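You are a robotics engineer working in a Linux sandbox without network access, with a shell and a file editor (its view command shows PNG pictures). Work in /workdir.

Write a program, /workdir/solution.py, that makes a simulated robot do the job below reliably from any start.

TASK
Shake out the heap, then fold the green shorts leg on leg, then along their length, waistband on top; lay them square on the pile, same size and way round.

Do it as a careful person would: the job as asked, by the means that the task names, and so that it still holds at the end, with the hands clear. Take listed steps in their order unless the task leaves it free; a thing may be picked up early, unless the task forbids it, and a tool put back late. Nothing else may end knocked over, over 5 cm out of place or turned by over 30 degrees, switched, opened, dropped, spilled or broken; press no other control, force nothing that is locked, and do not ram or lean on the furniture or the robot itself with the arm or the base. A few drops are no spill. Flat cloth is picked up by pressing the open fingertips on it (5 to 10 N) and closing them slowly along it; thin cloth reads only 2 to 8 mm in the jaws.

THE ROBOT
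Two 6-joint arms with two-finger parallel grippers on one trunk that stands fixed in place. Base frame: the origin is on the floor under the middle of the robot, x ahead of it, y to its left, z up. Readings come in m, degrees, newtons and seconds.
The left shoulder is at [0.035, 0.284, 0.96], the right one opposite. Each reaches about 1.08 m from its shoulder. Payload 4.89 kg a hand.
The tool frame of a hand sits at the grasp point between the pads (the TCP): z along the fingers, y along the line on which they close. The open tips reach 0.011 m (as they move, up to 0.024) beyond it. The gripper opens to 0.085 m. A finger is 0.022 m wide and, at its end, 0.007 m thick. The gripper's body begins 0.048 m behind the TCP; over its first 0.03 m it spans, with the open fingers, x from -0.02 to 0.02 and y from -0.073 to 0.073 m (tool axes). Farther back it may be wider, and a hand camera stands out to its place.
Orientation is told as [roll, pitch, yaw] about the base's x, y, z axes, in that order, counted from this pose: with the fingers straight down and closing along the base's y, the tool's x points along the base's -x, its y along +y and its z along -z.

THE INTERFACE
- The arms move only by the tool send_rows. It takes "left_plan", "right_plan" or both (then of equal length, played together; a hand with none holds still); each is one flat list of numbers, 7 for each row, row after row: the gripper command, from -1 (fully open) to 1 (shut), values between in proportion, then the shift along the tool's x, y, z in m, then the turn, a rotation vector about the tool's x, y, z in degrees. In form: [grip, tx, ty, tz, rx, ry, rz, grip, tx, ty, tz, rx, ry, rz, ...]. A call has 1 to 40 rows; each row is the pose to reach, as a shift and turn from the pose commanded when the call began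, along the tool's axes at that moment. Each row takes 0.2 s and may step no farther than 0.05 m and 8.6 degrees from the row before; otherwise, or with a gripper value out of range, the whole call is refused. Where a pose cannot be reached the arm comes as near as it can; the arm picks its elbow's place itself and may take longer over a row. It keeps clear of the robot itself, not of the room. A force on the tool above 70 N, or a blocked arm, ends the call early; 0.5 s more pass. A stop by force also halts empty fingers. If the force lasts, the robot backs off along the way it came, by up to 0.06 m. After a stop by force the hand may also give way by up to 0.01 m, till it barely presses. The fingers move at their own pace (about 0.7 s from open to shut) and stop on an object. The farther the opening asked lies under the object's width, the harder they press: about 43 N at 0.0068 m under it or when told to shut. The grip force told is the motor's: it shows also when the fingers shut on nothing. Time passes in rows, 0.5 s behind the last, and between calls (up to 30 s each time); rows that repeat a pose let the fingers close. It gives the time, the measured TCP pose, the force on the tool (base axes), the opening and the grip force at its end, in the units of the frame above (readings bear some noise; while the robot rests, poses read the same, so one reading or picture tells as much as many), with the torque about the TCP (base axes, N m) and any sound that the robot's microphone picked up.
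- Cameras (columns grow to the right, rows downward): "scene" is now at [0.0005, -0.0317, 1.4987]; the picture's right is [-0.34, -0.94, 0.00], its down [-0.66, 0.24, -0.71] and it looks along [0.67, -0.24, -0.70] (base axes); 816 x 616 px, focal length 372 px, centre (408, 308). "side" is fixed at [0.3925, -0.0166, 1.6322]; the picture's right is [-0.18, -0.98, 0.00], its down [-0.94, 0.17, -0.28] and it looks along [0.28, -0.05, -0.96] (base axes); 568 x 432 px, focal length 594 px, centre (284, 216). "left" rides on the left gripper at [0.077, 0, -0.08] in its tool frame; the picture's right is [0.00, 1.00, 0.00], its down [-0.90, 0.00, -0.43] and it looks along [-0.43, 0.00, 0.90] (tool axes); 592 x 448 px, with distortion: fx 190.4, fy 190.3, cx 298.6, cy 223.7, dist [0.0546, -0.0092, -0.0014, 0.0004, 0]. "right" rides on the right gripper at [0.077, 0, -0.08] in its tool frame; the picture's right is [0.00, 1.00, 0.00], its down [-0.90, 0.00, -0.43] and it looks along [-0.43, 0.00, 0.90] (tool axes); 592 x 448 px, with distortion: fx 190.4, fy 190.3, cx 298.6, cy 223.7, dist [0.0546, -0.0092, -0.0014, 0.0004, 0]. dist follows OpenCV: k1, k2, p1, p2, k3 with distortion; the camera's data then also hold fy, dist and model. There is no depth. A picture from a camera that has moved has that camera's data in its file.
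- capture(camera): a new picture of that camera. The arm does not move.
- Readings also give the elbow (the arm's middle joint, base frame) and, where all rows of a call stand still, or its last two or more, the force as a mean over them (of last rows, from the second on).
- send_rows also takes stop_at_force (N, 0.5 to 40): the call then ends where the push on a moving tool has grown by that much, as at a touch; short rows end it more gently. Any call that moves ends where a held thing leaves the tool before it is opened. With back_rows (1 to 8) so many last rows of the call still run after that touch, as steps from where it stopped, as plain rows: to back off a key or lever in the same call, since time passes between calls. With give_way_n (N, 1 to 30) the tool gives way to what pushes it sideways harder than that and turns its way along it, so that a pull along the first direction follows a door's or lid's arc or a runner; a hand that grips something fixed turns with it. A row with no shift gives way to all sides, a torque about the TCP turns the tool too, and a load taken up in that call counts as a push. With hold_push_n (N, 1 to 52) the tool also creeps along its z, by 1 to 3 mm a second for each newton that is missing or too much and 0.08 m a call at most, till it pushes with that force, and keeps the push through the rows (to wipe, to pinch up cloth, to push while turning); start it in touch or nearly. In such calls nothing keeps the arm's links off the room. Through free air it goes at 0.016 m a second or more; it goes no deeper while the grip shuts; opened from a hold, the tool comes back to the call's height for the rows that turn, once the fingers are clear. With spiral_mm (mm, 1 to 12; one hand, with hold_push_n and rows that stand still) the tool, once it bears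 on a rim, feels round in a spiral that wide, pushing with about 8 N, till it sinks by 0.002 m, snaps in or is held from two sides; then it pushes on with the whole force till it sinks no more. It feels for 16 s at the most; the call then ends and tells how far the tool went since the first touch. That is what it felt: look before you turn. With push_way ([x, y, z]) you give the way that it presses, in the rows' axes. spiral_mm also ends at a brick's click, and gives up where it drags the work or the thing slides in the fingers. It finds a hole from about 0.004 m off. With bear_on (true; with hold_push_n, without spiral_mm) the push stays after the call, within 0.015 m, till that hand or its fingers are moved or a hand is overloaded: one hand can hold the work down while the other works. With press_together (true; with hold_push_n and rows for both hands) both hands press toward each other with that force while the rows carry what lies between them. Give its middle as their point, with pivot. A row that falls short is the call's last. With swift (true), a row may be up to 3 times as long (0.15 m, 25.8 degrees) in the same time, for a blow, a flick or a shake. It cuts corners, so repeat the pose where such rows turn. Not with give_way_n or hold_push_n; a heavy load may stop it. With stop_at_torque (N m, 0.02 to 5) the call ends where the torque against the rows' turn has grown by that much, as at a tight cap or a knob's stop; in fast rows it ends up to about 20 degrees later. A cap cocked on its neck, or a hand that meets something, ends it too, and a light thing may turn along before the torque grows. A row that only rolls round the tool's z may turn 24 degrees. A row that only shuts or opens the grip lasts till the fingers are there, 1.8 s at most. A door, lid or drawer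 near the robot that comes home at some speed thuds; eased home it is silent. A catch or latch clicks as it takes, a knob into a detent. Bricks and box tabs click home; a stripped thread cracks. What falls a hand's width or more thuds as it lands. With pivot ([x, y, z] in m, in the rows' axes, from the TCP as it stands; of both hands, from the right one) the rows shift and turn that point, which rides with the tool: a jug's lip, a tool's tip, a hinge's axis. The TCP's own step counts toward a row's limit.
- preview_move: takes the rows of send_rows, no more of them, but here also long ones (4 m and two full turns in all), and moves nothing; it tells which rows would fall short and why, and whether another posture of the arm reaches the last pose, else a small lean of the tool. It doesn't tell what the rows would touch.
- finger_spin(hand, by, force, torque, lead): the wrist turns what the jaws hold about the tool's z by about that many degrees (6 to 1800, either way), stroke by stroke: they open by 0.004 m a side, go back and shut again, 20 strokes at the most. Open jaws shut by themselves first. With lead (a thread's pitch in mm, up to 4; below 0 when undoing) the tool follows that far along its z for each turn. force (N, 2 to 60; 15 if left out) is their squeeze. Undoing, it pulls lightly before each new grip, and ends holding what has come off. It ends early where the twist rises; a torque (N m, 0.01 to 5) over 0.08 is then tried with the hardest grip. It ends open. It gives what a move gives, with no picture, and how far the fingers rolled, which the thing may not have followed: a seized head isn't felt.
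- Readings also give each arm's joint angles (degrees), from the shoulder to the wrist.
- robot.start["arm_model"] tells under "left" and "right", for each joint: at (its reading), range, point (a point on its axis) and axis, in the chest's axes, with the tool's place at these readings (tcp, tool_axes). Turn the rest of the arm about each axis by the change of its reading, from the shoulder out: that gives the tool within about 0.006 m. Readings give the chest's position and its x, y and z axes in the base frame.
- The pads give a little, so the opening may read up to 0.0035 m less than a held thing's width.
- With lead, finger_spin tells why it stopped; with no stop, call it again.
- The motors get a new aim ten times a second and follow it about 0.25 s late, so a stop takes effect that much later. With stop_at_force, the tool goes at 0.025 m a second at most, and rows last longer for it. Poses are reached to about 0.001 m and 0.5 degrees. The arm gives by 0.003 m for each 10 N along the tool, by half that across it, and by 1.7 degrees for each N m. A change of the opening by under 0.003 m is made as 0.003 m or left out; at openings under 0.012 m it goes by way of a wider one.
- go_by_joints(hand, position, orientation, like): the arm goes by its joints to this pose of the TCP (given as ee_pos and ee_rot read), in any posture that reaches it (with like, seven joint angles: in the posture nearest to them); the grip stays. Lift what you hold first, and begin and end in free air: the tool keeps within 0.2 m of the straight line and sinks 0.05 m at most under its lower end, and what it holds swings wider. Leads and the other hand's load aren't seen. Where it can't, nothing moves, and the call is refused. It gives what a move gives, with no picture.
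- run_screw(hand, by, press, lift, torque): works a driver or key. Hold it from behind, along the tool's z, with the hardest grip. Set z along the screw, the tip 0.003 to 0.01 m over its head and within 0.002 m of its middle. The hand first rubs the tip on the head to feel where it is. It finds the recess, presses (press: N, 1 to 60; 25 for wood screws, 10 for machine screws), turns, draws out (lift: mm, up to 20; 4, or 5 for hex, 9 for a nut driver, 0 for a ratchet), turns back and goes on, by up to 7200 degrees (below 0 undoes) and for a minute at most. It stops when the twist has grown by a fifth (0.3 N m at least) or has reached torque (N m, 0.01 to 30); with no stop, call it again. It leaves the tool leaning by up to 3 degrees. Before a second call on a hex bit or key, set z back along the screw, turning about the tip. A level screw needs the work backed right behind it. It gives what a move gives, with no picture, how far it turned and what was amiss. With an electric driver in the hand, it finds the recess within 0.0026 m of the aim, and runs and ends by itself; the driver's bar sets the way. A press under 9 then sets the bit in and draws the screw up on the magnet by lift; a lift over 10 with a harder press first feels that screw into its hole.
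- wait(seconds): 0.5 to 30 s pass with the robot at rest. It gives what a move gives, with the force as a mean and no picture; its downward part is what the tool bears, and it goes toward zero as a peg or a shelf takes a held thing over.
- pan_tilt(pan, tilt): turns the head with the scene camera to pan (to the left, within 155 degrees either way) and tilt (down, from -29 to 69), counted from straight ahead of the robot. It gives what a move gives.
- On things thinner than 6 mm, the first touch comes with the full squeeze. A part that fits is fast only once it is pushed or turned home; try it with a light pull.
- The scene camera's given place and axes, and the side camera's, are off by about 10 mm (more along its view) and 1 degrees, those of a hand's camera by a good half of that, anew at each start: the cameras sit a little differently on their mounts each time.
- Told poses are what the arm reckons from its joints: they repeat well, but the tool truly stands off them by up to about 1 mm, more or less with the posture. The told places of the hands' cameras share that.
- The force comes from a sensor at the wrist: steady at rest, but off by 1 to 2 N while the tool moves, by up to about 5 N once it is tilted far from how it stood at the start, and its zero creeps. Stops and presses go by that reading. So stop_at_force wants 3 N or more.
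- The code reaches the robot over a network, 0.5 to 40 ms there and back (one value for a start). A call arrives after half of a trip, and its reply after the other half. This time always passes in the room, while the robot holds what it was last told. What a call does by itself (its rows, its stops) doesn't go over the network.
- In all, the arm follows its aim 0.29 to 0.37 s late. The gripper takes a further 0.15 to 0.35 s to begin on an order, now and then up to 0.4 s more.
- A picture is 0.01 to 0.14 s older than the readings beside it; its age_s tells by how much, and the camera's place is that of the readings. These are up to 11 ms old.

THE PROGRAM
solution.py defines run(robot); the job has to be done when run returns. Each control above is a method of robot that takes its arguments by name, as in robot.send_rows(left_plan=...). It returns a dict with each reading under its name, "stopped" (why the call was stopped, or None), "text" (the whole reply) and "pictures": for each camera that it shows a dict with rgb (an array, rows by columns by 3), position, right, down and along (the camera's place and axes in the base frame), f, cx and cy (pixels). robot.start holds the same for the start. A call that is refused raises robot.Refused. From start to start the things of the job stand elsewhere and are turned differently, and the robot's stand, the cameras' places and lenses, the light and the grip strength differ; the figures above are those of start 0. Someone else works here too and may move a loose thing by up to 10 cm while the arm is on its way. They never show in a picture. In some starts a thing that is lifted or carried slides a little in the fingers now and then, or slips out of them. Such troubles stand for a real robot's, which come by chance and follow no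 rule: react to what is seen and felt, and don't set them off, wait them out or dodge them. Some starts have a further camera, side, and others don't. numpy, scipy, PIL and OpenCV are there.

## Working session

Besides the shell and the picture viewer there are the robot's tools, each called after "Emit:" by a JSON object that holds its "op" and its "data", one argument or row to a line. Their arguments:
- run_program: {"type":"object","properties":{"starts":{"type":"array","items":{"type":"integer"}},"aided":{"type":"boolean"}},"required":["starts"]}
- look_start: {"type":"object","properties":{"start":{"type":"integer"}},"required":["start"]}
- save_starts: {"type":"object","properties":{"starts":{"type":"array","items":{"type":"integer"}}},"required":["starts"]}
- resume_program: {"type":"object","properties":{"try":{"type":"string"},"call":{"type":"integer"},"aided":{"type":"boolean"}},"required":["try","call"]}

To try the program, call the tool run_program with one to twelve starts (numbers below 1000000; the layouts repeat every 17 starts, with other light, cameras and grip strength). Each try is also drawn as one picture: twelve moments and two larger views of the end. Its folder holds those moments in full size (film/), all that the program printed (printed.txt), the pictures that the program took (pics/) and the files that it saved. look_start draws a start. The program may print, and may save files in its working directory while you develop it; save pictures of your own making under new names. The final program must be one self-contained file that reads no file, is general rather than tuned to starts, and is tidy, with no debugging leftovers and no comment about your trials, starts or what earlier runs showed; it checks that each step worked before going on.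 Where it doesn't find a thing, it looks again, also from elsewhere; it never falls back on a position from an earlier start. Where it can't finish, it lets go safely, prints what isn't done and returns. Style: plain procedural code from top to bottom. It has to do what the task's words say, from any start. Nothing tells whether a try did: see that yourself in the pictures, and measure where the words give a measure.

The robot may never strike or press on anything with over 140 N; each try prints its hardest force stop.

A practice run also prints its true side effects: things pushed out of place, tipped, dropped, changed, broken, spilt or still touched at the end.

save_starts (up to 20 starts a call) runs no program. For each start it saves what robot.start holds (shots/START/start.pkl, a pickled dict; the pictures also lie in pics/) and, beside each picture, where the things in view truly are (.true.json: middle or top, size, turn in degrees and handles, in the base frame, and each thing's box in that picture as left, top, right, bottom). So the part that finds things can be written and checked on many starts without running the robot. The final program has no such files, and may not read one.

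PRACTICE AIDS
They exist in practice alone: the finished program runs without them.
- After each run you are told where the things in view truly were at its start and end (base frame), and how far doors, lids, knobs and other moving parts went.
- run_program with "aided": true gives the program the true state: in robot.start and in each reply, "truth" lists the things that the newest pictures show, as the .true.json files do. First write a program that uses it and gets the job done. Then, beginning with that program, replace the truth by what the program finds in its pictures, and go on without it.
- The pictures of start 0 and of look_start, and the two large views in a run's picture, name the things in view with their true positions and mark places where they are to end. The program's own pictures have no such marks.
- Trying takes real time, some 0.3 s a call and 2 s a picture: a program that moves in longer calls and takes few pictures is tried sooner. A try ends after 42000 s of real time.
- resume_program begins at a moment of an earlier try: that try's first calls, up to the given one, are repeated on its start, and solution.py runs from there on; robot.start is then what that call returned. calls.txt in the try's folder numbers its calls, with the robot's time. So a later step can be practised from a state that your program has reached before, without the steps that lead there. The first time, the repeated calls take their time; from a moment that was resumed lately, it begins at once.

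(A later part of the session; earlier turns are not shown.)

View /workdir/tmp/a.png

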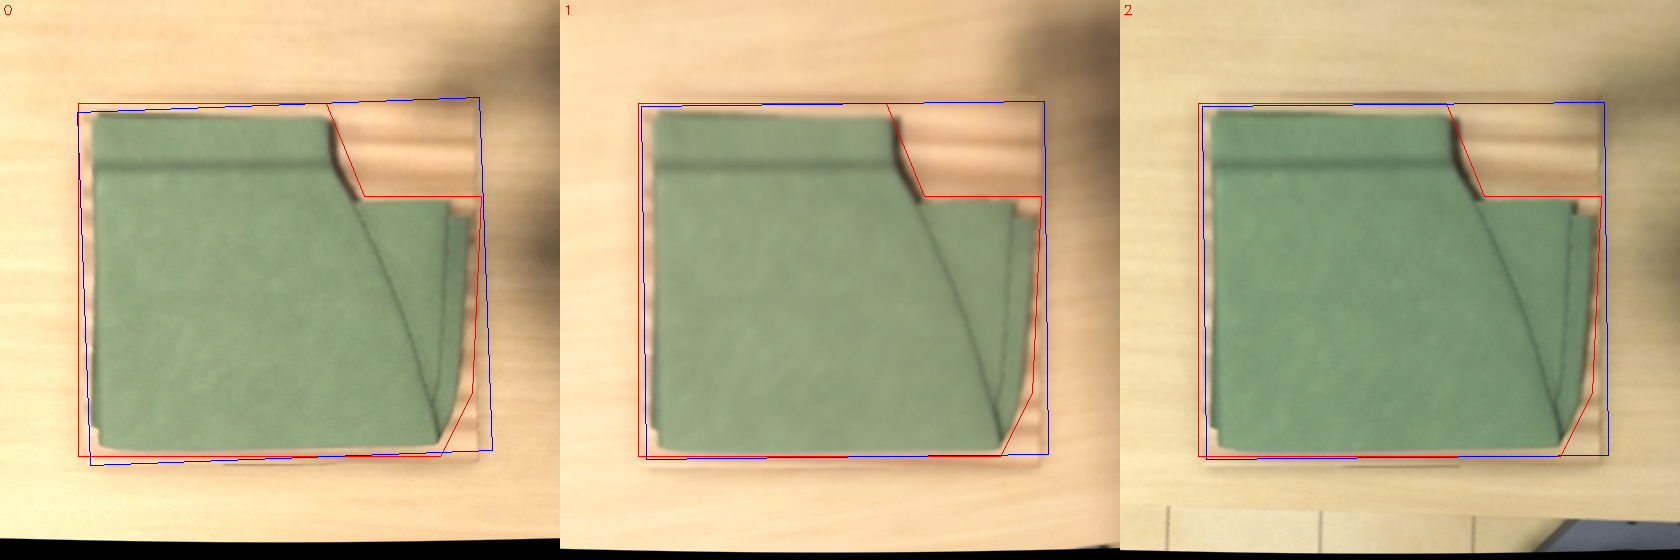

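```bash
cd /workdir; for r in 020_start96 020_start100 019_start68 019_start70 019_start82; do echo $r; grep -B12 -A1 -m1 "^\[trouble the .* hand has no" runs/$r/log.txt | grep -v "snap" | cut -c1-270 | sed 's/ corners .*//' | tail -12; done
```

```text
020_start96
[released] real 5724 t 236.7 | l [0.385, 0.256, 1.019, 64.886, 14.183, 5.348] f [-1.6, -0.1, 0.8] w 0.0848 | r [0.778, 0.061, 1.022, 19.83, 4.373, 2.319] f [0.0, -0.2, -0.1] w 0.0852
    H [[0.405, 0.299, 0.756], [0.497, -0.32, 0.722]] W [[0.847, -0.066, 0.746], [0.658, 0.254, 0.751]] neck [0.772, 0.112, 0.742] open 0.61 top 0.786
[corners [[0.002, -0.0], [-0.001, 0.005]]] real 5734 t 240.4 | l [0.74, 0.091, 1.08, 31.2, -0.034, -0.137] f [-0.2, 0.8, 0.2] w 0.0848 | r [0.521, -0.379, 1.102, 44.9, 0.0, 0.141] f [0.1, 0.1, -0.9] w 0.0852
    H [[0.405, 0.299, 0.756], [0.497, -0.32, 0.722]] W [[0.847, -0.066, 0.746], [0.658, 0.254, 0.751]] neck [0.772, 0.112, 0.742] open 0.61 top 0.786
[at] real 5772 t 246.3 | l [0.656, 0.224, 0.765, -9.698, -2.087, 0.255] f [-0.4, 0.2, 3.7] w 0.0436 | r [0.817, -0.05, 0.765, 70.7, -0.628, -1.793] f [0.4, -0.7, 0.1] w 0.0444
    H [[0.405, 0.299, 0.756], [0.497, -0.32, 0.722]] W [[0.847, -0.071, 0.741], [0.652, 0.26, 0.741]] neck [0.772, 0.112, 0.742] open 0.61 top 0.786
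[pinched] real 5950 t 253.1 | l [0.656, 0.223, 0.768, -9.802, -2.052, 0.456] f [1.7, -2.0, 6.5] w 0.0048 | r [0.817, -0.049, 0.766, 70.803, -0.403, -1.766] f [-1.1, 0.7, 7.1] w 0.0044
    H [[0.401, 0.294, 0.756], [0.5, -0.32, 0.726]] W [[0.83, -0.063, 0.741], [0.654, 0.241, 0.741]] neck [0.77, 0.108, 0.742] open 0.59 top 0.786
[stop stopped in row 1 (right hand): the held thing left the tool; the commanded pose is now the measured one] real 6047 t 257.9 | l [0.435, 0.169, 1.361, -19.5, -0.255, -0.122] f [-0.1, 0.7, -1.5] w 0.0048 | r [0.556, -0.161, 1.361, 59.8, -0.396, 0.115] f [0.3, 0.2, -1
    H [[0.273, 0.328, 0.959], [0.384, 0.387, 0.782]] W [[0.437, 0.375, 1.101], [0.437, 0.184, 1.328]] neck [0.439, 0.259, 1.229] open 0.15 top 1.355
[trouble the right hand has no cloth] real 6047 t 257.9 | l [0.435, 0.169, 1.361, -19.5, -0.255, -0.122] f [-0.1, 0.7, -1.5] w 0.0048 | r [0.556, -0.161, 1.361, 59.8, -0.396, 0.115] f [0.3, 0.2, -1.2] w 0.0000
    H [[0.273, 0.328, 0.959], [0.384, 0.387, 0.782]] W [[0.437, 0.375, 1.101], [0.437, 0.184, 1.328]] neck [0.439, 0.259, 1.229] open 0.15 top 1.355
020_start100
[corners [[-0.003, 0.0], [-0.004, 0.005]]] real 1948 t 125.7 | l [0.776, 0.316, 1.081, 30.6, 0.051, -0.086] f [0.4, 0.0, 0.3] w 0.0853 | r [0.521, -0.267, 1.1, 45.0, 0.071, 0.212] f [-0.1, 0.1, -0.2] w 0.0853
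    H [[0.545, 0.493, 0.741], [0.518, -0.139, 0.742]] W [[0.885, 0.159, 0.746], [0.695, 0.481, 0.757]] neck [0.796, 0.331, 0.742] open 0.62 top 0.825
[at] real 1972 t 130.6 | l [0.688, 0.452, 0.766, -9.4, -1.973, 0.327] f [0.4, -0.1, 2.7] w 0.0439 | r [0.85, 0.164, 0.768, 70.85, 9.359, 26.39] f [-0.1, 0.8, 2.2] w 0.0445
    H [[0.545, 0.493, 0.741], [0.518, -0.139, 0.742]] W [[0.886, 0.156, 0.741], [0.689, 0.486, 0.744]] neck [0.796, 0.331, 0.742] open 0.62 top 0.825
[pinched] real 2193 t 138.1 | l [0.689, 0.45, 0.767, -9.498, -1.89, 0.215] f [1.4, -5.1, 6.7] w 0.0071 | r [0.849, 0.168, 0.769, 70.951, 9.194, 27.188] f [-3.4, 4.1, 9.3] w 0.0041
    H [[0.545, 0.493, 0.741], [0.524, -0.141, 0.742]] W [[0.868, 0.162, 0.741], [0.687, 0.466, 0.743]] neck [0.798, 0.335, 0.742] open 0.61 top 0.824
[stop stopped in row 1 (right hand): the force on the tool changed by as much as was asked; the commanded pose now lies on the row's line, as far along as the tool got] real 2327 t 143.6 | l [0.487, 0.326, 1.361, -34.9, 0.114, 0.164] f [-0.3, -0.1, 0.7] w 0.0037 | r [0.
    H [[0.504, 0.186, 0.741], [0.456, 0.005, 0.884]] W [[0.527, 0.002, 1.334], [0.601, 0.21, 1.063]] neck [0.565, 0.091, 1.162] open 0.16 top 1.342
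[stretched 0.317 -0.7] real 2327 t 143.6 | l [0.487, 0.326, 1.361, -34.9, 0.114, 0.164] f [-0.3, -0.1, 0.7] w 0.0037 | r [0.513, 0.008, 1.36, 45.019, 8.188, 5.11] f [-0.3, 1.0, -2.3] w 0.0031
    H [[0.504, 0.186, 0.741], [0.456, 0.005, 0.884]] W [[0.527, 0.002, 1.334], [0.601, 0.21, 1.063]] neck [0.565, 0.091, 1.162] open 0.16 top 1.342
[trouble the left hand has no cloth] real 2383 t 146.3 | l [0.487, 0.325, 1.362, -34.9, 0.09, 0.303] f [-0.4, -0.3, -0.1] w 0.0000 | r [0.512, 0.009, 1.363, 45.011, 8.259, 5.038] f [-0.5, 0.3, -2.2] w 0.0031
    H [[0.473, -0.121, 0.742], [0.487, 0.126, 0.897]] W [[0.526, 0.005, 1.335], [0.593, -0.02, 0.996]] neck [0.552, -0.024, 1.142] open 0.13 top 1.344
019_start68
[corners [[-0.001, -0.001], [-0.002, -0.0]]] real 1691 t 92.2 | l [0.815, 0.133, 1.081, 16.7, 0.125, -0.067] f [-0.3, 0.3, 0.3] w 0.0853 | r [0.52, -0.376, 1.102, 44.9, 0.071, -0.071] f [0.7, 0.7, -0.2] w 0.0853
    H [[0.589, 0.337, 0.767], [0.608, -0.222, 0.743]] W [[0.885, -0.038, 0.752], [0.776, 0.313, 0.756]] neck [0.839, 0.145, 0.742] open 0.6 top 0.806
[at] real 1720 t 97.0 | l [0.764, 0.284, 0.765, -22.898, -1.973, 0.725] f [-0.6, 1.4, 2.9] w 0.0443 | r [0.858, -0.021, 0.766, 57.002, -1.005, -1.732] f [0.2, 0.0, 1.5] w 0.0443
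    H [[0.589, 0.337, 0.767], [0.608, -0.222, 0.743]] W [[0.887, -0.042, 0.741], [0.77, 0.319, 0.745]] neck [0.839, 0.145, 0.742] open 0.6 top 0.806
[pinched] real 2034 t 104.6 | l [0.765, 0.282, 0.767, -23.097, -1.55, 0.444] f [-0.3, -3.9, 7.3] w 0.0067 | r [0.857, -0.019, 0.767, 57.293, -1.231, -0.992] f [-3.8, 5.1, 6.9] w 0.0057
    H [[0.592, 0.337, 0.766], [0.608, -0.222, 0.743]] W [[0.872, -0.027, 0.742], [0.764, 0.3, 0.745]] neck [0.842, 0.143, 0.742] open 0.59 top 0.806
[stop stopped in row 1 (right hand): the force on the tool changed by as much as was asked; the commanded pose now lies on the row's line, as far along as the tool got] real 2170 t 109.9 | l [0.51, 0.214, 1.363, -34.7, -0.411, 0.285] f [-0.2, 0.7, 0.0] w 0.0040 | r [0.5
    H [[0.542, -0.178, 0.742], [0.48, -0.193, 0.884]] W [[0.555, -0.106, 1.329], [0.665, -0.15, 1.035]] neck [0.614, -0.127, 1.209] open 0.11 top 1.349
[stretched 0.315 -0.5] real 2170 t 109.9 | l [0.51, 0.214, 1.363, -34.7, -0.411, 0.285] f [-0.2, 0.7, 0.0] w 0.0040 | r [0.535, -0.1, 1.361, 44.703, -0.004, -0.849] f [0.0, -1.0, -2.6] w 0.0040
    H [[0.542, -0.178, 0.742], [0.48, -0.193, 0.884]] W [[0.555, -0.106, 1.329], [0.665, -0.15, 1.035]] neck [0.614, -0.127, 1.209] open 0.11 top 1.349
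[trouble the left hand has no cloth] real 2237 t 112.8 | l [0.51, 0.213, 1.362, -34.7, -0.329, 0.228] f [-0.3, 0.9, 0.3] w 0.0000 | r [0.535, -0.1, 1.362, 44.702, -0.004, -0.707] f [0.0, 0.0, -2.6] w 0.0040
    H [[0.563, -0.074, 0.742], [0.468, -0.101, 0.872]] W [[0.556, -0.105, 1.329], [0.609, -0.165, 1.028]] neck [0.574, -0.126, 1.199] open 0.11 top 1.35
019_start70
[released] real 2078 t 118.9 | l [0.562, 0.346, 1.018, 70.144, 15.042, 0.26] f [-0.8, -0.4, -1.0] w 0.0852 | r [0.816, 0.037, 1.022, 0.0, 8.807, 3.869] f [-0.6, -0.2, 0.4] w 0.0852
    H [[0.552, 0.376, 0.753], [0.47, -0.244, 0.724]] W [[0.887, -0.126, 0.75], [0.871, 0.243, 0.752]] neck [0.88, 0.062, 0.742] open 0.76 top 0.788
[corners [[0.006, 0.007], [0.003, 0.001]]] real 2087 t 122.6 | l [0.811, 0.07, 1.082, 2.026, 9.319, -3.043] f [-0.6, -0.3, -1.6] w 0.0852 | r [0.521, -0.38, 1.1, 45.1, 0.141, 0.142] f [-0.1, 0.2, 0.1] w 0.0852
    H [[0.552, 0.376, 0.753], [0.47, -0.244, 0.724]] W [[0.887, -0.126, 0.75], [0.871, 0.243, 0.752]] neck [0.88, 0.062, 0.742] open 0.76 top 0.788
[at] real 2137 t 127.7 | l [0.859, 0.226, 0.766, -38.003, -1.453, 1.389] f [0.7, 0.8, 1.2] w 0.0447 | r [0.87, -0.102, 0.766, 42.4, -1.477, -1.349] f [-0.4, 0.3, 1.1] w 0.0441
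    H [[0.552, 0.376, 0.753], [0.47, -0.244, 0.724]] W [[0.886, -0.128, 0.741], [0.869, 0.249, 0.741]] neck [0.88, 0.062, 0.742] open 0.75 top 0.788
[pinched] real 2386 t 135.3 | l [0.859, 0.223, 0.768, -38.397, -1.457, 0.899] f [-2.3, -5.2, 7.5] w 0.0060 | r [0.87, -0.101, 0.768, 42.395, -1.532, -0.992] f [-0.9, 2.1, 7.1] w 0.0021
    H [[0.553, 0.374, 0.753], [0.453, -0.222, 0.71]] W [[0.877, -0.11, 0.742], [0.854, 0.229, 0.741]] neck [0.886, 0.066, 0.742] open 0.75 top 0.78
[stop stopped in row 1 (left hand): the force on the tool changed by as much as was asked; the commanded pose now lies on the row's line, as far along as the tool got] real 2534 t 141.7 | l [0.551, 0.24, 1.36, -39.8, 0.128, 0.154] f [-0.5, 0.6, -2.7] w 0.0045 | r [0.547
    H [[0.417, 0.342, 0.909], [0.56, 0.471, 0.746]] W [[0.625, 0.396, 1.062], [0.547, 0.246, 1.333]] neck [0.599, 0.296, 1.208] open 0.17 top 1.357
[trouble the right hand has no cloth] real 2534 t 141.7 | l [0.551, 0.24, 1.36, -39.8, 0.128, 0.154] f [-0.5, 0.6, -2.7] w 0.0045 | r [0.547, -0.103, 1.363, 39.743, 4.507, 1.931] f [-0.5, -0.2, 0.5] w 0.0000
    H [[0.417, 0.342, 0.909], [0.56, 0.471, 0.746]] W [[0.625, 0.396, 1.062], [0.547, 0.246, 1.333]] neck [0.599, 0.296, 1.208] open 0.17 top 1.357
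019_start82
[hang 0.325] real 642 t 65.7 | l [0.756, 0.016, 1.518, 70.335, 55.559, -22.163] f [0.7, -0.3, -1.4] w 0.0065 | r [0.52, -0.31, 1.101, 45.4, -0.07, -0.071] f [1.4, -0.3, 0.1] w 0.0852
    H [[0.846, 0.043, 1.379], [0.682, -0.042, 1.218]] W [[0.741, -0.075, 1.281], [0.825, -0.069, 1.275]] neck [0.74, -0.043, 1.304] open 0.11 top 1.52
[at] real 939 t 74.8 | l [0.774, 0.439, 0.84, 69.97, 0.011, -19.957] f [-0.6, 0.2, -0.3] w 0.0056 | r [0.694, 0.172, 0.766, -114.2, 1.066, 2.372] f [0.7, 0.0, 0.7] w 0.0504
    H [[0.799, 0.354, 0.741], [0.686, 0.134, 0.747]] W [[0.748, 0.184, 0.749], [0.845, 0.195, 0.75]] neck [0.73, 0.216, 0.749] open 0.22 top 0.849
[pinched] real 1076 t 78.6 | l [0.774, 0.439, 0.84, 69.97, 0.011, -19.957] f [-0.4, 0.3, -0.6] w 0.0056 | r [0.694, 0.173, 0.767, -114.0, 1.098, 2.467] f [1.4, 1.2, 6.7] w 0.0079
    H [[0.799, 0.354, 0.741], [0.674, 0.142, 0.749]] W [[0.747, 0.184, 0.747], [0.846, 0.195, 0.749]] neck [0.731, 0.216, 0.749] open 0.2 top 0.849
[stop stopped in row 2 (left hand): the force on the tool changed by as much as was asked; the commanded pose now lies on the row's line, as far along as the tool got] real 1274 t 84.9 | l [0.73, 0.312, 1.367, 69.66, 20.175, -4.211] f [-0.2, 0.3, -2.0] w 0.0056 | r [0.7
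    H [[0.795, 0.366, 1.223], [0.724, 0.337, 1.047]] W [[0.679, 0.33, 1.108], [0.763, 0.299, 1.093]] neck [0.686, 0.35, 1.134] open 0.1 top 1.372
[stretched 0.336 -0.5] real 1274 t 84.9 | l [0.73, 0.312, 1.367, 69.66, 20.175, -4.211] f [-0.2, 0.3, -2.0] w 0.0056 | r [0.728, -0.031, 1.362, -70.023, 31.778, 13.815] f [1.0, 0.8, 1.0] w 0.0012
    H [[0.795, 0.366, 1.223], [0.724, 0.337, 1.047]] W [[0.679, 0.33, 1.108], [0.763, 0.299, 1.093]] neck [0.686, 0.35, 1.134] open 0.1 top 1.372
[trouble the right hand has no cloth] real 1322 t 86.4 | l [0.729, 0.312, 1.367, 69.66, 20.175, -4.211] f [0.7, 0.0, -2.5] w 0.0056 | r [0.728, -0.032, 1.362, -69.923, 31.753, 13.87] f [0.0, 0.7, 0.8] w 0.0000
    H [[0.78, 0.37, 1.218], [0.717, 0.226, 1.037]] W [[0.697, 0.268, 1.103], [0.793, 0.272, 1.098]] neck [0.694, 0.296, 1.123] open 0.1 top 1.373
```

```bash
cd /workdir && ls && wc -l src/*.py && cat build.sh && cat src/a_core.py
```

```text
base.py
build.sh
crop.py
e1.py
e2.py
e3.py
e4.py
e5.py
e6.py
e7.py
e8.py
e9.py
ed.py
fl.py
fw.py
geo.py
hc.py
hp.py
hs.py
mk.sh
mock.py
mock2.py
mock3.py
mont.py
pics
pl.py
plog.py
runs
shots
sk.py
sm.py
sn.py
solution.py
sp.py
src
start0
te.py
tmp
tv.py
wz.py
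  390 src/a_core.py
  307 src/b_survey.py
  578 src/c_fold.py
   28 src/x_prev.py
   41 src/y_dry.py
   62 src/z_dev.py
 1406 total
cat src/a_core.py src/b_survey.py src/c_fold.py src/z_dev.py > solution.py
"""Shakes out a heap of green shorts, folds them twice and lays them on their pile."""
import re
import pickle, time  #dev

import cv2
import numpy as np
from scipy.spatial import cKDTree
from scipy.spatial.transform import Rotation

# The cut of the shorts in m: half widths, and lengths counted from the top of the waistband.
WAIST, HIP = 0.184, 0.27
BAND, RISE, LENGTH = 0.034, 0.275, 0.475
# A folded pair, seen from above: u from the second fold to the waistband, v to the left.
PACK = np.array([[0, 0], [0, -0.285], [0.05, -0.31], [0.205, -0.317], [0.205, -0.225], [0.278, -0.195], [0.278, 0]])
SIZE = np.ptp(PACK, axis=0)
MIDDLE = (PACK.min(0) + PACK.max(0)) / 2
# The pile's height over the table, and half the size of the board under it.
PILE_HEIGHT, BOARD = 0.04, np.array([0.163, 0.175])

HANDS = ("left", "right")
SIDE = {"left": 1.0, "right": -1.0}
OTHER = {"left": "right", "right": "left"}
BASE = {h: np.array([0.06, 0.42 * SIDE[h]]) for h in HANDS}
DOWN = np.diag([-1.0, 1.0, -1.0])
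OPEN = 0.085
# Until the first of these times (s) a flaw is a reason to start over; after the second no new attempt begins.
FUSSY, PATIENCE = 560, 800
# What the open gripper hides of the right half of its camera's picture, in focal lengths.
FINGERS = np.array([[0.26, 0.6], [0.26, 0.11], [0.5, 0.11], [2.0, 0.9], [2.0, 2.0]])
S = {}


class Trouble(Exception):
    """A step did not work."""


def demand(good, flaw):
    if not good and S["reading"]["time"] < FUSSY:
        raise Trouble(flaw)
    if not good:
        print("Not quite done:", flaw)


# ---------------------------------------------------------------- plane geometry

def unit(v):
    return np.asarray(v, float) / max(np.linalg.norm(v), 1e-9)


def heading(v):
    return np.degrees(np.arctan2(v[1], v[0]))


def way(angle):
    return np.array([np.cos(np.radians(angle)), np.sin(np.radians(angle))])


def wrap(angle, about=0.0, period=360.0):
    return (angle - about + period / 2) % period - period / 2 + about


def to_base(frame, uv):
    """A frame is (x, y, angle); u runs along its angle and v to the left of that."""
    return frame[:2] + np.asarray(uv, float) @ np.array([way(frame[2]), way(frame[2] + 90)])


def to_frame(frame, xy):
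    return (np.asarray(xy, float) - frame[:2]) @ np.array([way(frame[2]), way(frame[2] + 90)]).T


def resample(polygon, step):
    ring = np.vstack([polygon, polygon[:1]])
    arc = np.r_[0, np.cumsum(np.linalg.norm(np.diff(ring, axis=0), axis=1))]
    marks = np.arange(0, arc[-1], step)
    return np.c_[np.interp(marks, arc, ring[:, 0]), np.interp(marks, arc, ring[:, 1])]


def area(polygon):
    x, y = polygon.T
    return 0.5 * (x @ np.roll(y, -1) - y @ np.roll(x, -1))


# ---------------------------------------------------------------- arms
# A pose is [x, y, z, yaw, lean_x, lean_y]; the lean (degrees) tells where the fingers point.

def axes(pose):
    lean, yaw = (cv2.Rodrigues(np.radians(turn))[0] for turn in ([pose[5], -pose[4], 0.0], [0.0, 0.0, pose[3]]))
    return lean @ yaw @ DOWN


def bearing(h, xy):
    return heading(np.asarray(xy[:2]) - [0.06, 0.3 * SIDE[h]])


def pose_of(h):
    p = np.array(S["reading"][h + "_ee_pos"], float)
    R = Rotation.from_euler("xyz", S["reading"][h + "_ee_rot"], degrees=True).as_matrix() @ DOWN
    lean = unit(R[:2, 2]) * np.degrees(np.arccos(np.clip(-R[2, 2], -1, 1)))
    upright = Rotation.from_rotvec([-lean[1], lean[0], 0], degrees=True).as_matrix() @ R
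    return np.r_[p, wrap(heading(upright[:, 1]) - 90, bearing(h, p)), lean]


def posture(h, pose):
    """How much room the arm has left in this pose (m), and its wrist points and elbow."""
    mirror = np.array([1.0, SIDE[h], 1.0])
    shoulder = np.array([0.06, 0.42, 0.96])
    R = axes(pose)
    x, z = R[:, 0] * mirror, R[:, 2] * mirror
    outer = pose[:3] * mirror - 0.242 * z - shoulder
    radius = max(np.hypot(outer[0], outer[1]), 0.13)
    turn = np.arctan2(outer[1], outer[0]) + np.arcsin(0.127 / radius)
    normal = np.array([np.sin(turn), -np.cos(turn), 0.0])
    link = unit(np.cross(normal, z))
    middle = outer - 0.1 * link
    inner = middle - 0.127 * normal
    span = np.linalg.norm(inner)
    ahead = (0.425 ** 2 - 0.392 ** 2 + span ** 2) / (2 * span)
    elbow = (ahead * inner + np.cross(normal, inner) * np.sqrt(max(0.425 ** 2 - ahead ** 2, 0))) / span
    bend = np.degrees(np.arccos(np.clip(z @ normal, -1, 1)))
    roll = np.degrees(np.arctan2(np.cross(-link, x) @ z, -link @ x))
    camera = pose[2] + R[2] @ [0.08, 0, -0.085] - S["table"]
    room = min(0.8 - span, radius - 0.3, (65 - abs(bend - 90)) / 200, (160 - abs(roll)) / 200, camera - 0.04)
    return room, (np.array([outer, middle, inner, elbow]) + shoulder) * mirror


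def arm_balls(h, pose):
    """Centres and radii of balls that fill the hand and the arm, with the room that the arms keep from each other."""
    outer, middle, inner, elbow = posture(h, pose)[1]
    shoulder, inward = np.r_[BASE[h], 0.96], unit(middle - inner)
    hand = np.array([[0, 0, 0], [0, 0.04, -0.055], [0, -0.04, -0.055], [0.08, 0, -0.085], [0, 0, -0.08], [0, 0, -0.13],
                     [0, 0, -0.18], [0, 0, -0.267]])
    centres = np.vstack([pose[:3] + hand @ axes(pose).T, np.linspace(outer, middle, 3)[1:], np.linspace(middle, inner, 3)[1:],
                         np.linspace(inner, elbow, 9)[1:], np.linspace(shoulder, elbow, 12) + 0.139 * inward,
                         elbow + 0.075 * (shoulder - elbow) + 0.16 * inward])
    return centres, np.repeat([0.025, 0.036, 0.06, 0.056, 0.048, 0.085], [1, 3, 2, 6, 20, 1])


def arm_gap(poses):
    (a, ra), (b, rb) = (arm_balls(h, poses[h]) for h in HANDS)
    return (np.linalg.norm(a[:, None] - b, axis=2) - ra[:, None] - rb).min()


def reachable(h, xy, height, yaw, lean=(0, 0), along=None, most=60):
    """The pose at this height over the table, with the lean nearest to the wanted one that the arm can take.

    Where no lean will do, it is the nearest place that the arm can reach.
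    """
    along = way(bearing(h, xy)) if along is None else along
    leans = [share * np.array(lean) + extra * along for share in ((1, 0.5, 0) if np.any(lean) else (1,))
             for extra in range(-most, most + 1, 5)]
    leans = sorted([v for v in leans if np.linalg.norm(v) < most + 1], key=lambda v: np.linalg.norm(v - lean))
    tries = []
    for tried in leans:
        pose = np.r_[xy, S["table"] + height, yaw, tried]
        tries.append((posture(h, pose)[0], pose))
        if tries[-1][0] > 0:
            return pose
    pose = max(tries, key=lambda tried: tried[0])[1]
    inward = np.r_[unit(BASE[h] - xy) * np.sign(np.linalg.norm(BASE[h] - xy) - 0.6), 0, 0, 0, 0]
    return next((pose + k * inward for k in np.arange(0.005, 0.3, 0.005) if posture(h, pose + k * inward)[0] > 0), pose)


def tip_length(opening):
    """How far the fingertips reach beyond the grasp point."""
    return 0.011 + 0.0575 * (np.sqrt(1 - (0.6436 - (OPEN - opening) / 0.115) ** 2) - 0.7654)


def tips(pose, opening=0.0):
    return pose[:3] + axes(pose)[:, 2] * tip_length(opening)


def on_tips(h, xy, height, yaw, opening=0.0, lean=(0, 0), along=None, most=60):
    """The pose that has the middle between the fingertips over xy and the lower fingertip at this height."""
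    pose = reachable(h, xy, height + 0.025, yaw, lean, along, most)
    R = axes(pose)
    pose[2] = S["table"] + height + 0.011 * abs(R[2, 0]) + (opening / 2 + 0.007) * abs(R[2, 1])
    pose[:3] -= R[:, 2] * tip_length(opening)
    return pose


def moved(h, pose, shift):
    return reachable(h, pose[:2] + shift[:2], pose[2] + shift[2] - S["table"], pose[3], pose[4:])


def width(h):
    return S["reading"][h + "_gripper_width"]


def check_hold():
    empty = [h for h in S["holding"] if width(h) < 0.0008]
    S["holding"] -= set(empty)
    if empty:
        raise Trouble("the %s hand has no cloth" % empty[0])


def play(paths, again=6, **options):
    """Sends paths, lists of (pose, opening) by hand. Returns whether a wanted touch ended them."""
    plans = {}
    for h, path in paths.items():
        now = pose_of(h)
        R = axes(now)
        rows = [[1 - 2 * opening / OPEN, *(R.T @ (pose[:3] - now[:3])),
                 *Rotation.from_matrix(R.T @ axes(pose)).as_rotvec(degrees=True)] for pose, opening in path[:40]]
        plans[h + "_plan"] = np.ravel(rows).tolist()
        S["opening"][h] = path[-1][1]
    try:
        S["reading"] = S["robot"].send_rows(**plans, **options)
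    except S["robot"].Refused as why:
        raise Trouble("a move was refused: %s" % why)
    stop = S["reading"]["stopped"]
    if stop: log("stop " + stop)  #dev
    check_hold()
    if stop and "left the tool" not in stop:
        if "stop_at_force" in options:
            return True
        raise Trouble(stop)
    marks = [dict(zip(paths, (pose for pose, _ in row))) for row in zip(*paths.values())]
    miss = [max(np.linalg.norm(pose_of(h)[:3] - mark[h][:3]) for h in paths) for mark in marks[:40]]
    if miss[-1] > 0.03: log("short %d %s" % (np.argmin(miss), S["reading"]["text"][:400].replace("\n", " ")))  #dev
    rest = marks[np.argmin(miss) + 1:] if stop or (miss[-1] > 0.03 and not options) else marks[40:]
    if not rest:
        return False
    if not again:
        raise Trouble("the arms do not get there")
    rest = steps({h: pose_of(h) for h in paths}, rest[0], 0.045, 8) + rest[1:]
    return play({h: [(mark[h], S["opening"][h]) for mark in rest] for h in paths}, again - 1, **options)


def steps(start, end, step, turn):
    """Rows from one set of poses to another, none longer than step (m) or turn (degrees)."""
    count = 1
    for h in start:
        marks = Rotation.from_matrix([axes(pose) for pose in np.linspace(start[h], end[h], 7)])
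        angle = 6 * np.degrees((marks[:-1].inv() * marks[1:]).magnitude().max())
        count = max(count, np.linalg.norm(end[h][:3] - start[h][:3]) / step, angle / turn)
    count = int(np.ceil(count - 1e-6))
    return [{h: start[h] + (end[h] - start[h]) * k / count for h in start} for k in range(1, count + 1)]


def route(stations, step):
    """The rows through stations, poses by hand; None if the arms would meet on the way."""
    now = {h: pose_of(h) for h in HANDS}
    least_gap = min(arm_gap(now) - 0.005, 0.0)
    rows = []
    for station in stations:
        end = {h: np.array(station.get(h, now[h]), float) for h in HANDS}
        for h in HANDS:
            end[h][3] = wrap(end[h][3], bearing(h, end[h]))
        rows += steps(now, end, step, 8.2)
        now = end
    if min(arm_gap(row) for row in rows) < least_gap: log("gaps %s %s" % (np.round([arm_gap(row) for row in rows], 2), min(rows, key=arm_gap)))  #dev
    return rows if min(arm_gap(row) for row in rows) >= least_gap else None


def go(*stations, step=0.048, opening=None, **options):
    """Moves through stations; where the arms would meet on the way to the first, one hand goes ahead."""
    for lead in [[]] + [[{h: pose}] for h, pose in stations[0].items() if len(S["holding"]) < 2]:
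        rows = route(lead + list(stations), step)
        if rows:
            break
    else:
        raise Trouble("the arms would meet")
    moving = [h for h in HANDS if any(h in station for station in stations)]
    opening = {**S["opening"], **(opening or {})}
    return play({h: [(row[h], opening[h]) for row in rows] for h in moving}, **options)


def shifted(hands, shift):
    return {h: pose_of(h) + np.r_[shift, 0, 0, 0] for h in hands}


def set_jaws(hands, opening):
    S["holding"] -= set(hands)
    play({h: [(pose_of(h), opening)] for h in hands})


def parked(h):
    y = SIDE[h] * max(SIDE[h] * S["work"][1] + 0.45, 0.25)
    return reachable(h, np.array([0.52, y]), 0.36, -45 * SIDE[h])


def with_other(poses):
    """Adds a pose for the other hand: parked, or leaned out of the way if it holds cloth."""
    for h in set(HANDS) - set(poses):
        tries = [moved(h, pose_of(h) - [0, 0, 0, 0, 0, lean * SIDE[h]], [0, 0, 0]) for lean in range(0, 50, 10)]
        tries = tries if h in S["holding"] else [parked(h)]
        poses = {**poses, h: max(tries, key=lambda pose: min(arm_gap({**poses, h: pose}), 0.04))}
    return poses


# ---------------------------------------------------------------- pictures

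def project(picture, points):
    d = np.asarray(points, float) - picture["position"]
    depth = d @ picture["along"]
    x, y = (d @ picture[k] / np.maximum(depth, 1e-3) for k in ("right", "down"))
    if picture.get("dist") is not None:
        k1, k2, p1, p2, k3 = picture["dist"]
        r = np.minimum(x * x + y * y, 4.5)
        gain = 1 + k1 * r + k2 * r ** 2 + k3 * r ** 3
        x, y = x * gain + 2 * p1 * x * y + p2 * (r + 2 * x * x), y * gain + p1 * (r + 2 * y * y) + 2 * p2 * x * y
    pixels = np.stack([picture["cx"] + picture["f"] * x, picture["cy"] + picture.get("fy", picture["f"]) * y], -1)
    return np.where((depth > 0.01)[..., None], np.clip(pixels, -1e4, 1e4), -1e4)


def take(camera):
    picture = S["robot"].capture(camera=camera)["pictures"][camera]
    if camera == "left":
        picture["position"] = picture["position"] + axes(pose_of(camera))[:, :2] @ S["camera shift"]
    keep(picture, camera)  #dev
    return analyse(picture, camera)


def analyse(picture, camera):
    """Adds the brightness, the green cloth (judged against the wood) and what the fingers leave free."""
    rgb = cv2.GaussianBlur(picture["rgb"].astype(np.float32), (0, 0), 0.8) + 4
    over_red, over_blue = np.log(rgb[..., 1] / rgb[..., 0]), np.log(rgb[..., 1] / rgb[..., 2])
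    if camera not in S["wood"]:
        wood = (over_blue - over_red > 0.3) & (over_red < 0) & (rgb.mean(-1) > 70)
        if wood.sum() > 2000:
            S["wood"][camera] = np.median(over_red[wood]), np.median(over_blue[wood])
    red, blue = S["wood"].get(camera, (-0.16, 0.37))
    a, b = over_red - red, over_blue - blue
    green = ((a > 0.15) & (b > -0.25) & (a + b > 0.04) & (rgb[..., 0] < 235)).astype(np.uint8)
    free = np.ones(green.shape, np.float32)
    if camera in HANDS:
        outline = np.vstack([FINGERS, FINGERS[::-1] * [-1, 1]]) * picture["f"] + [picture["cx"], picture["cy"]]
        cv2.fillPoly(free, [outline.astype(np.int32)], 0)
    return dict(picture, free=free, warmth=over_blue - over_red, light=np.log(picture["rgb"].mean(-1, dtype=np.float32) + 4),
                green=cv2.morphologyEx(green, cv2.MORPH_OPEN, np.ones((2, 2), np.uint8)).astype(np.float32))


def sample(picture, layer, xy, z):
    """A layer of the picture at a grid of places on a level plane."""
    pixels = project(picture, np.concatenate([xy, np.full(xy.shape[:2] + (1,), z)], -1)).astype(np.float32)
    return cv2.remap(picture[layer], pixels[..., 0], pixels[..., 1], cv2.INTER_LINEAR)


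def grid(centre, half, step, angle=0.0):
    marks = np.arange(-half, half, step)
    return to_base(np.r_[centre, angle], np.stack(np.meshgrid(marks, marks, indexing="ij"), -1))


def without_pile(picture):
    """The picture with the pile taken out of its green."""
    rim = to_base(S["pile"], PACK + 0.015 * np.sign(PACK - PACK.mean(0)))
    rim = resample(rim, 0.04)
    box = np.vstack([np.c_[rim, np.full(len(rim), S["table"] + z)] for z in (0.005, PILE_HEIGHT + 0.005)])
    pixels = project(picture, box)
    pixels = pixels[np.abs(pixels).max(1) < 5000].astype(np.int32)
    green = picture["green"].copy()
    if len(pixels) > 2:
        cv2.fillConvexPoly(green, cv2.convexHull(pixels), 0)
    return dict(picture, green=green)


def outlines(picture, centre, z, half=0.55, step=0.0025):
    """The outlines (counter-clockwise, a point every 4 mm) of the green things on a plane, largest first."""
    xy = grid(centre, half, step)
    mask = ((sample(picture, "green", xy, z) > 0.5) & (sample(picture, "free", xy, z) > 0.5)).astype(np.uint8)
    mask = cv2.morphologyEx(mask, cv2.MORPH_CLOSE, np.ones((3, 3), np.uint8))
    mask = cv2.morphologyEx(mask, cv2.MORPH_OPEN, np.ones((3, 3), np.uint8))
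    found = []
    for contour in cv2.findContours(mask, cv2.RETR_EXTERNAL, cv2.CHAIN_APPROX_NONE)[0]:
        ring = xy[contour[:, 0, 1], contour[:, 0, 0]]
        if abs(area(ring)) > 0.003:
            ring = sum(np.roll(ring, k, 0) for k in (-1, 0, 1)) / 3
            found.append(resample(ring if area(ring) > 0 else ring[::-1], 0.004))
    return sorted(found, key=area, reverse=True)


def match(outline, shape, angles):
    """The frame in which the shape lies best on the outline, and the distance left between them."""
    points = resample(shape, 0.005)
    tree, own_tree = cKDTree(outline), cKDTree(points)
    fits = []
    for angle in angles:
        frame = np.r_[outline.mean(0) - to_base(np.array([0, 0, angle]), points.mean(0)), angle]
        for _ in range(30):
            placed = to_base(frame, points)
            distance, index = tree.query(placed)
            weight = 1 / np.maximum(distance, 0.004)
            middle, aim = np.average(placed, 0, weight), np.average(outline[index], 0, weight)
            m = ((placed - middle) * weight[:, None]).T @ (outline[index] - aim)
            turn = np.degrees(np.arctan2(m[0, 1] - m[1, 0], m[0, 0] + m[1, 1]))
            frame = np.r_[to_base(np.r_[aim, turn], frame[:2] - middle), frame[2] + turn]
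        error = np.r_[distance, own_tree.query(to_frame(frame, outline))[0]]
        fits.append((np.sqrt(np.mean(error ** 2)), np.r_[frame[:2], wrap(frame[2])]))
    error, frame = min(fits, key=lambda fit: fit[0])
    return frame, error
```

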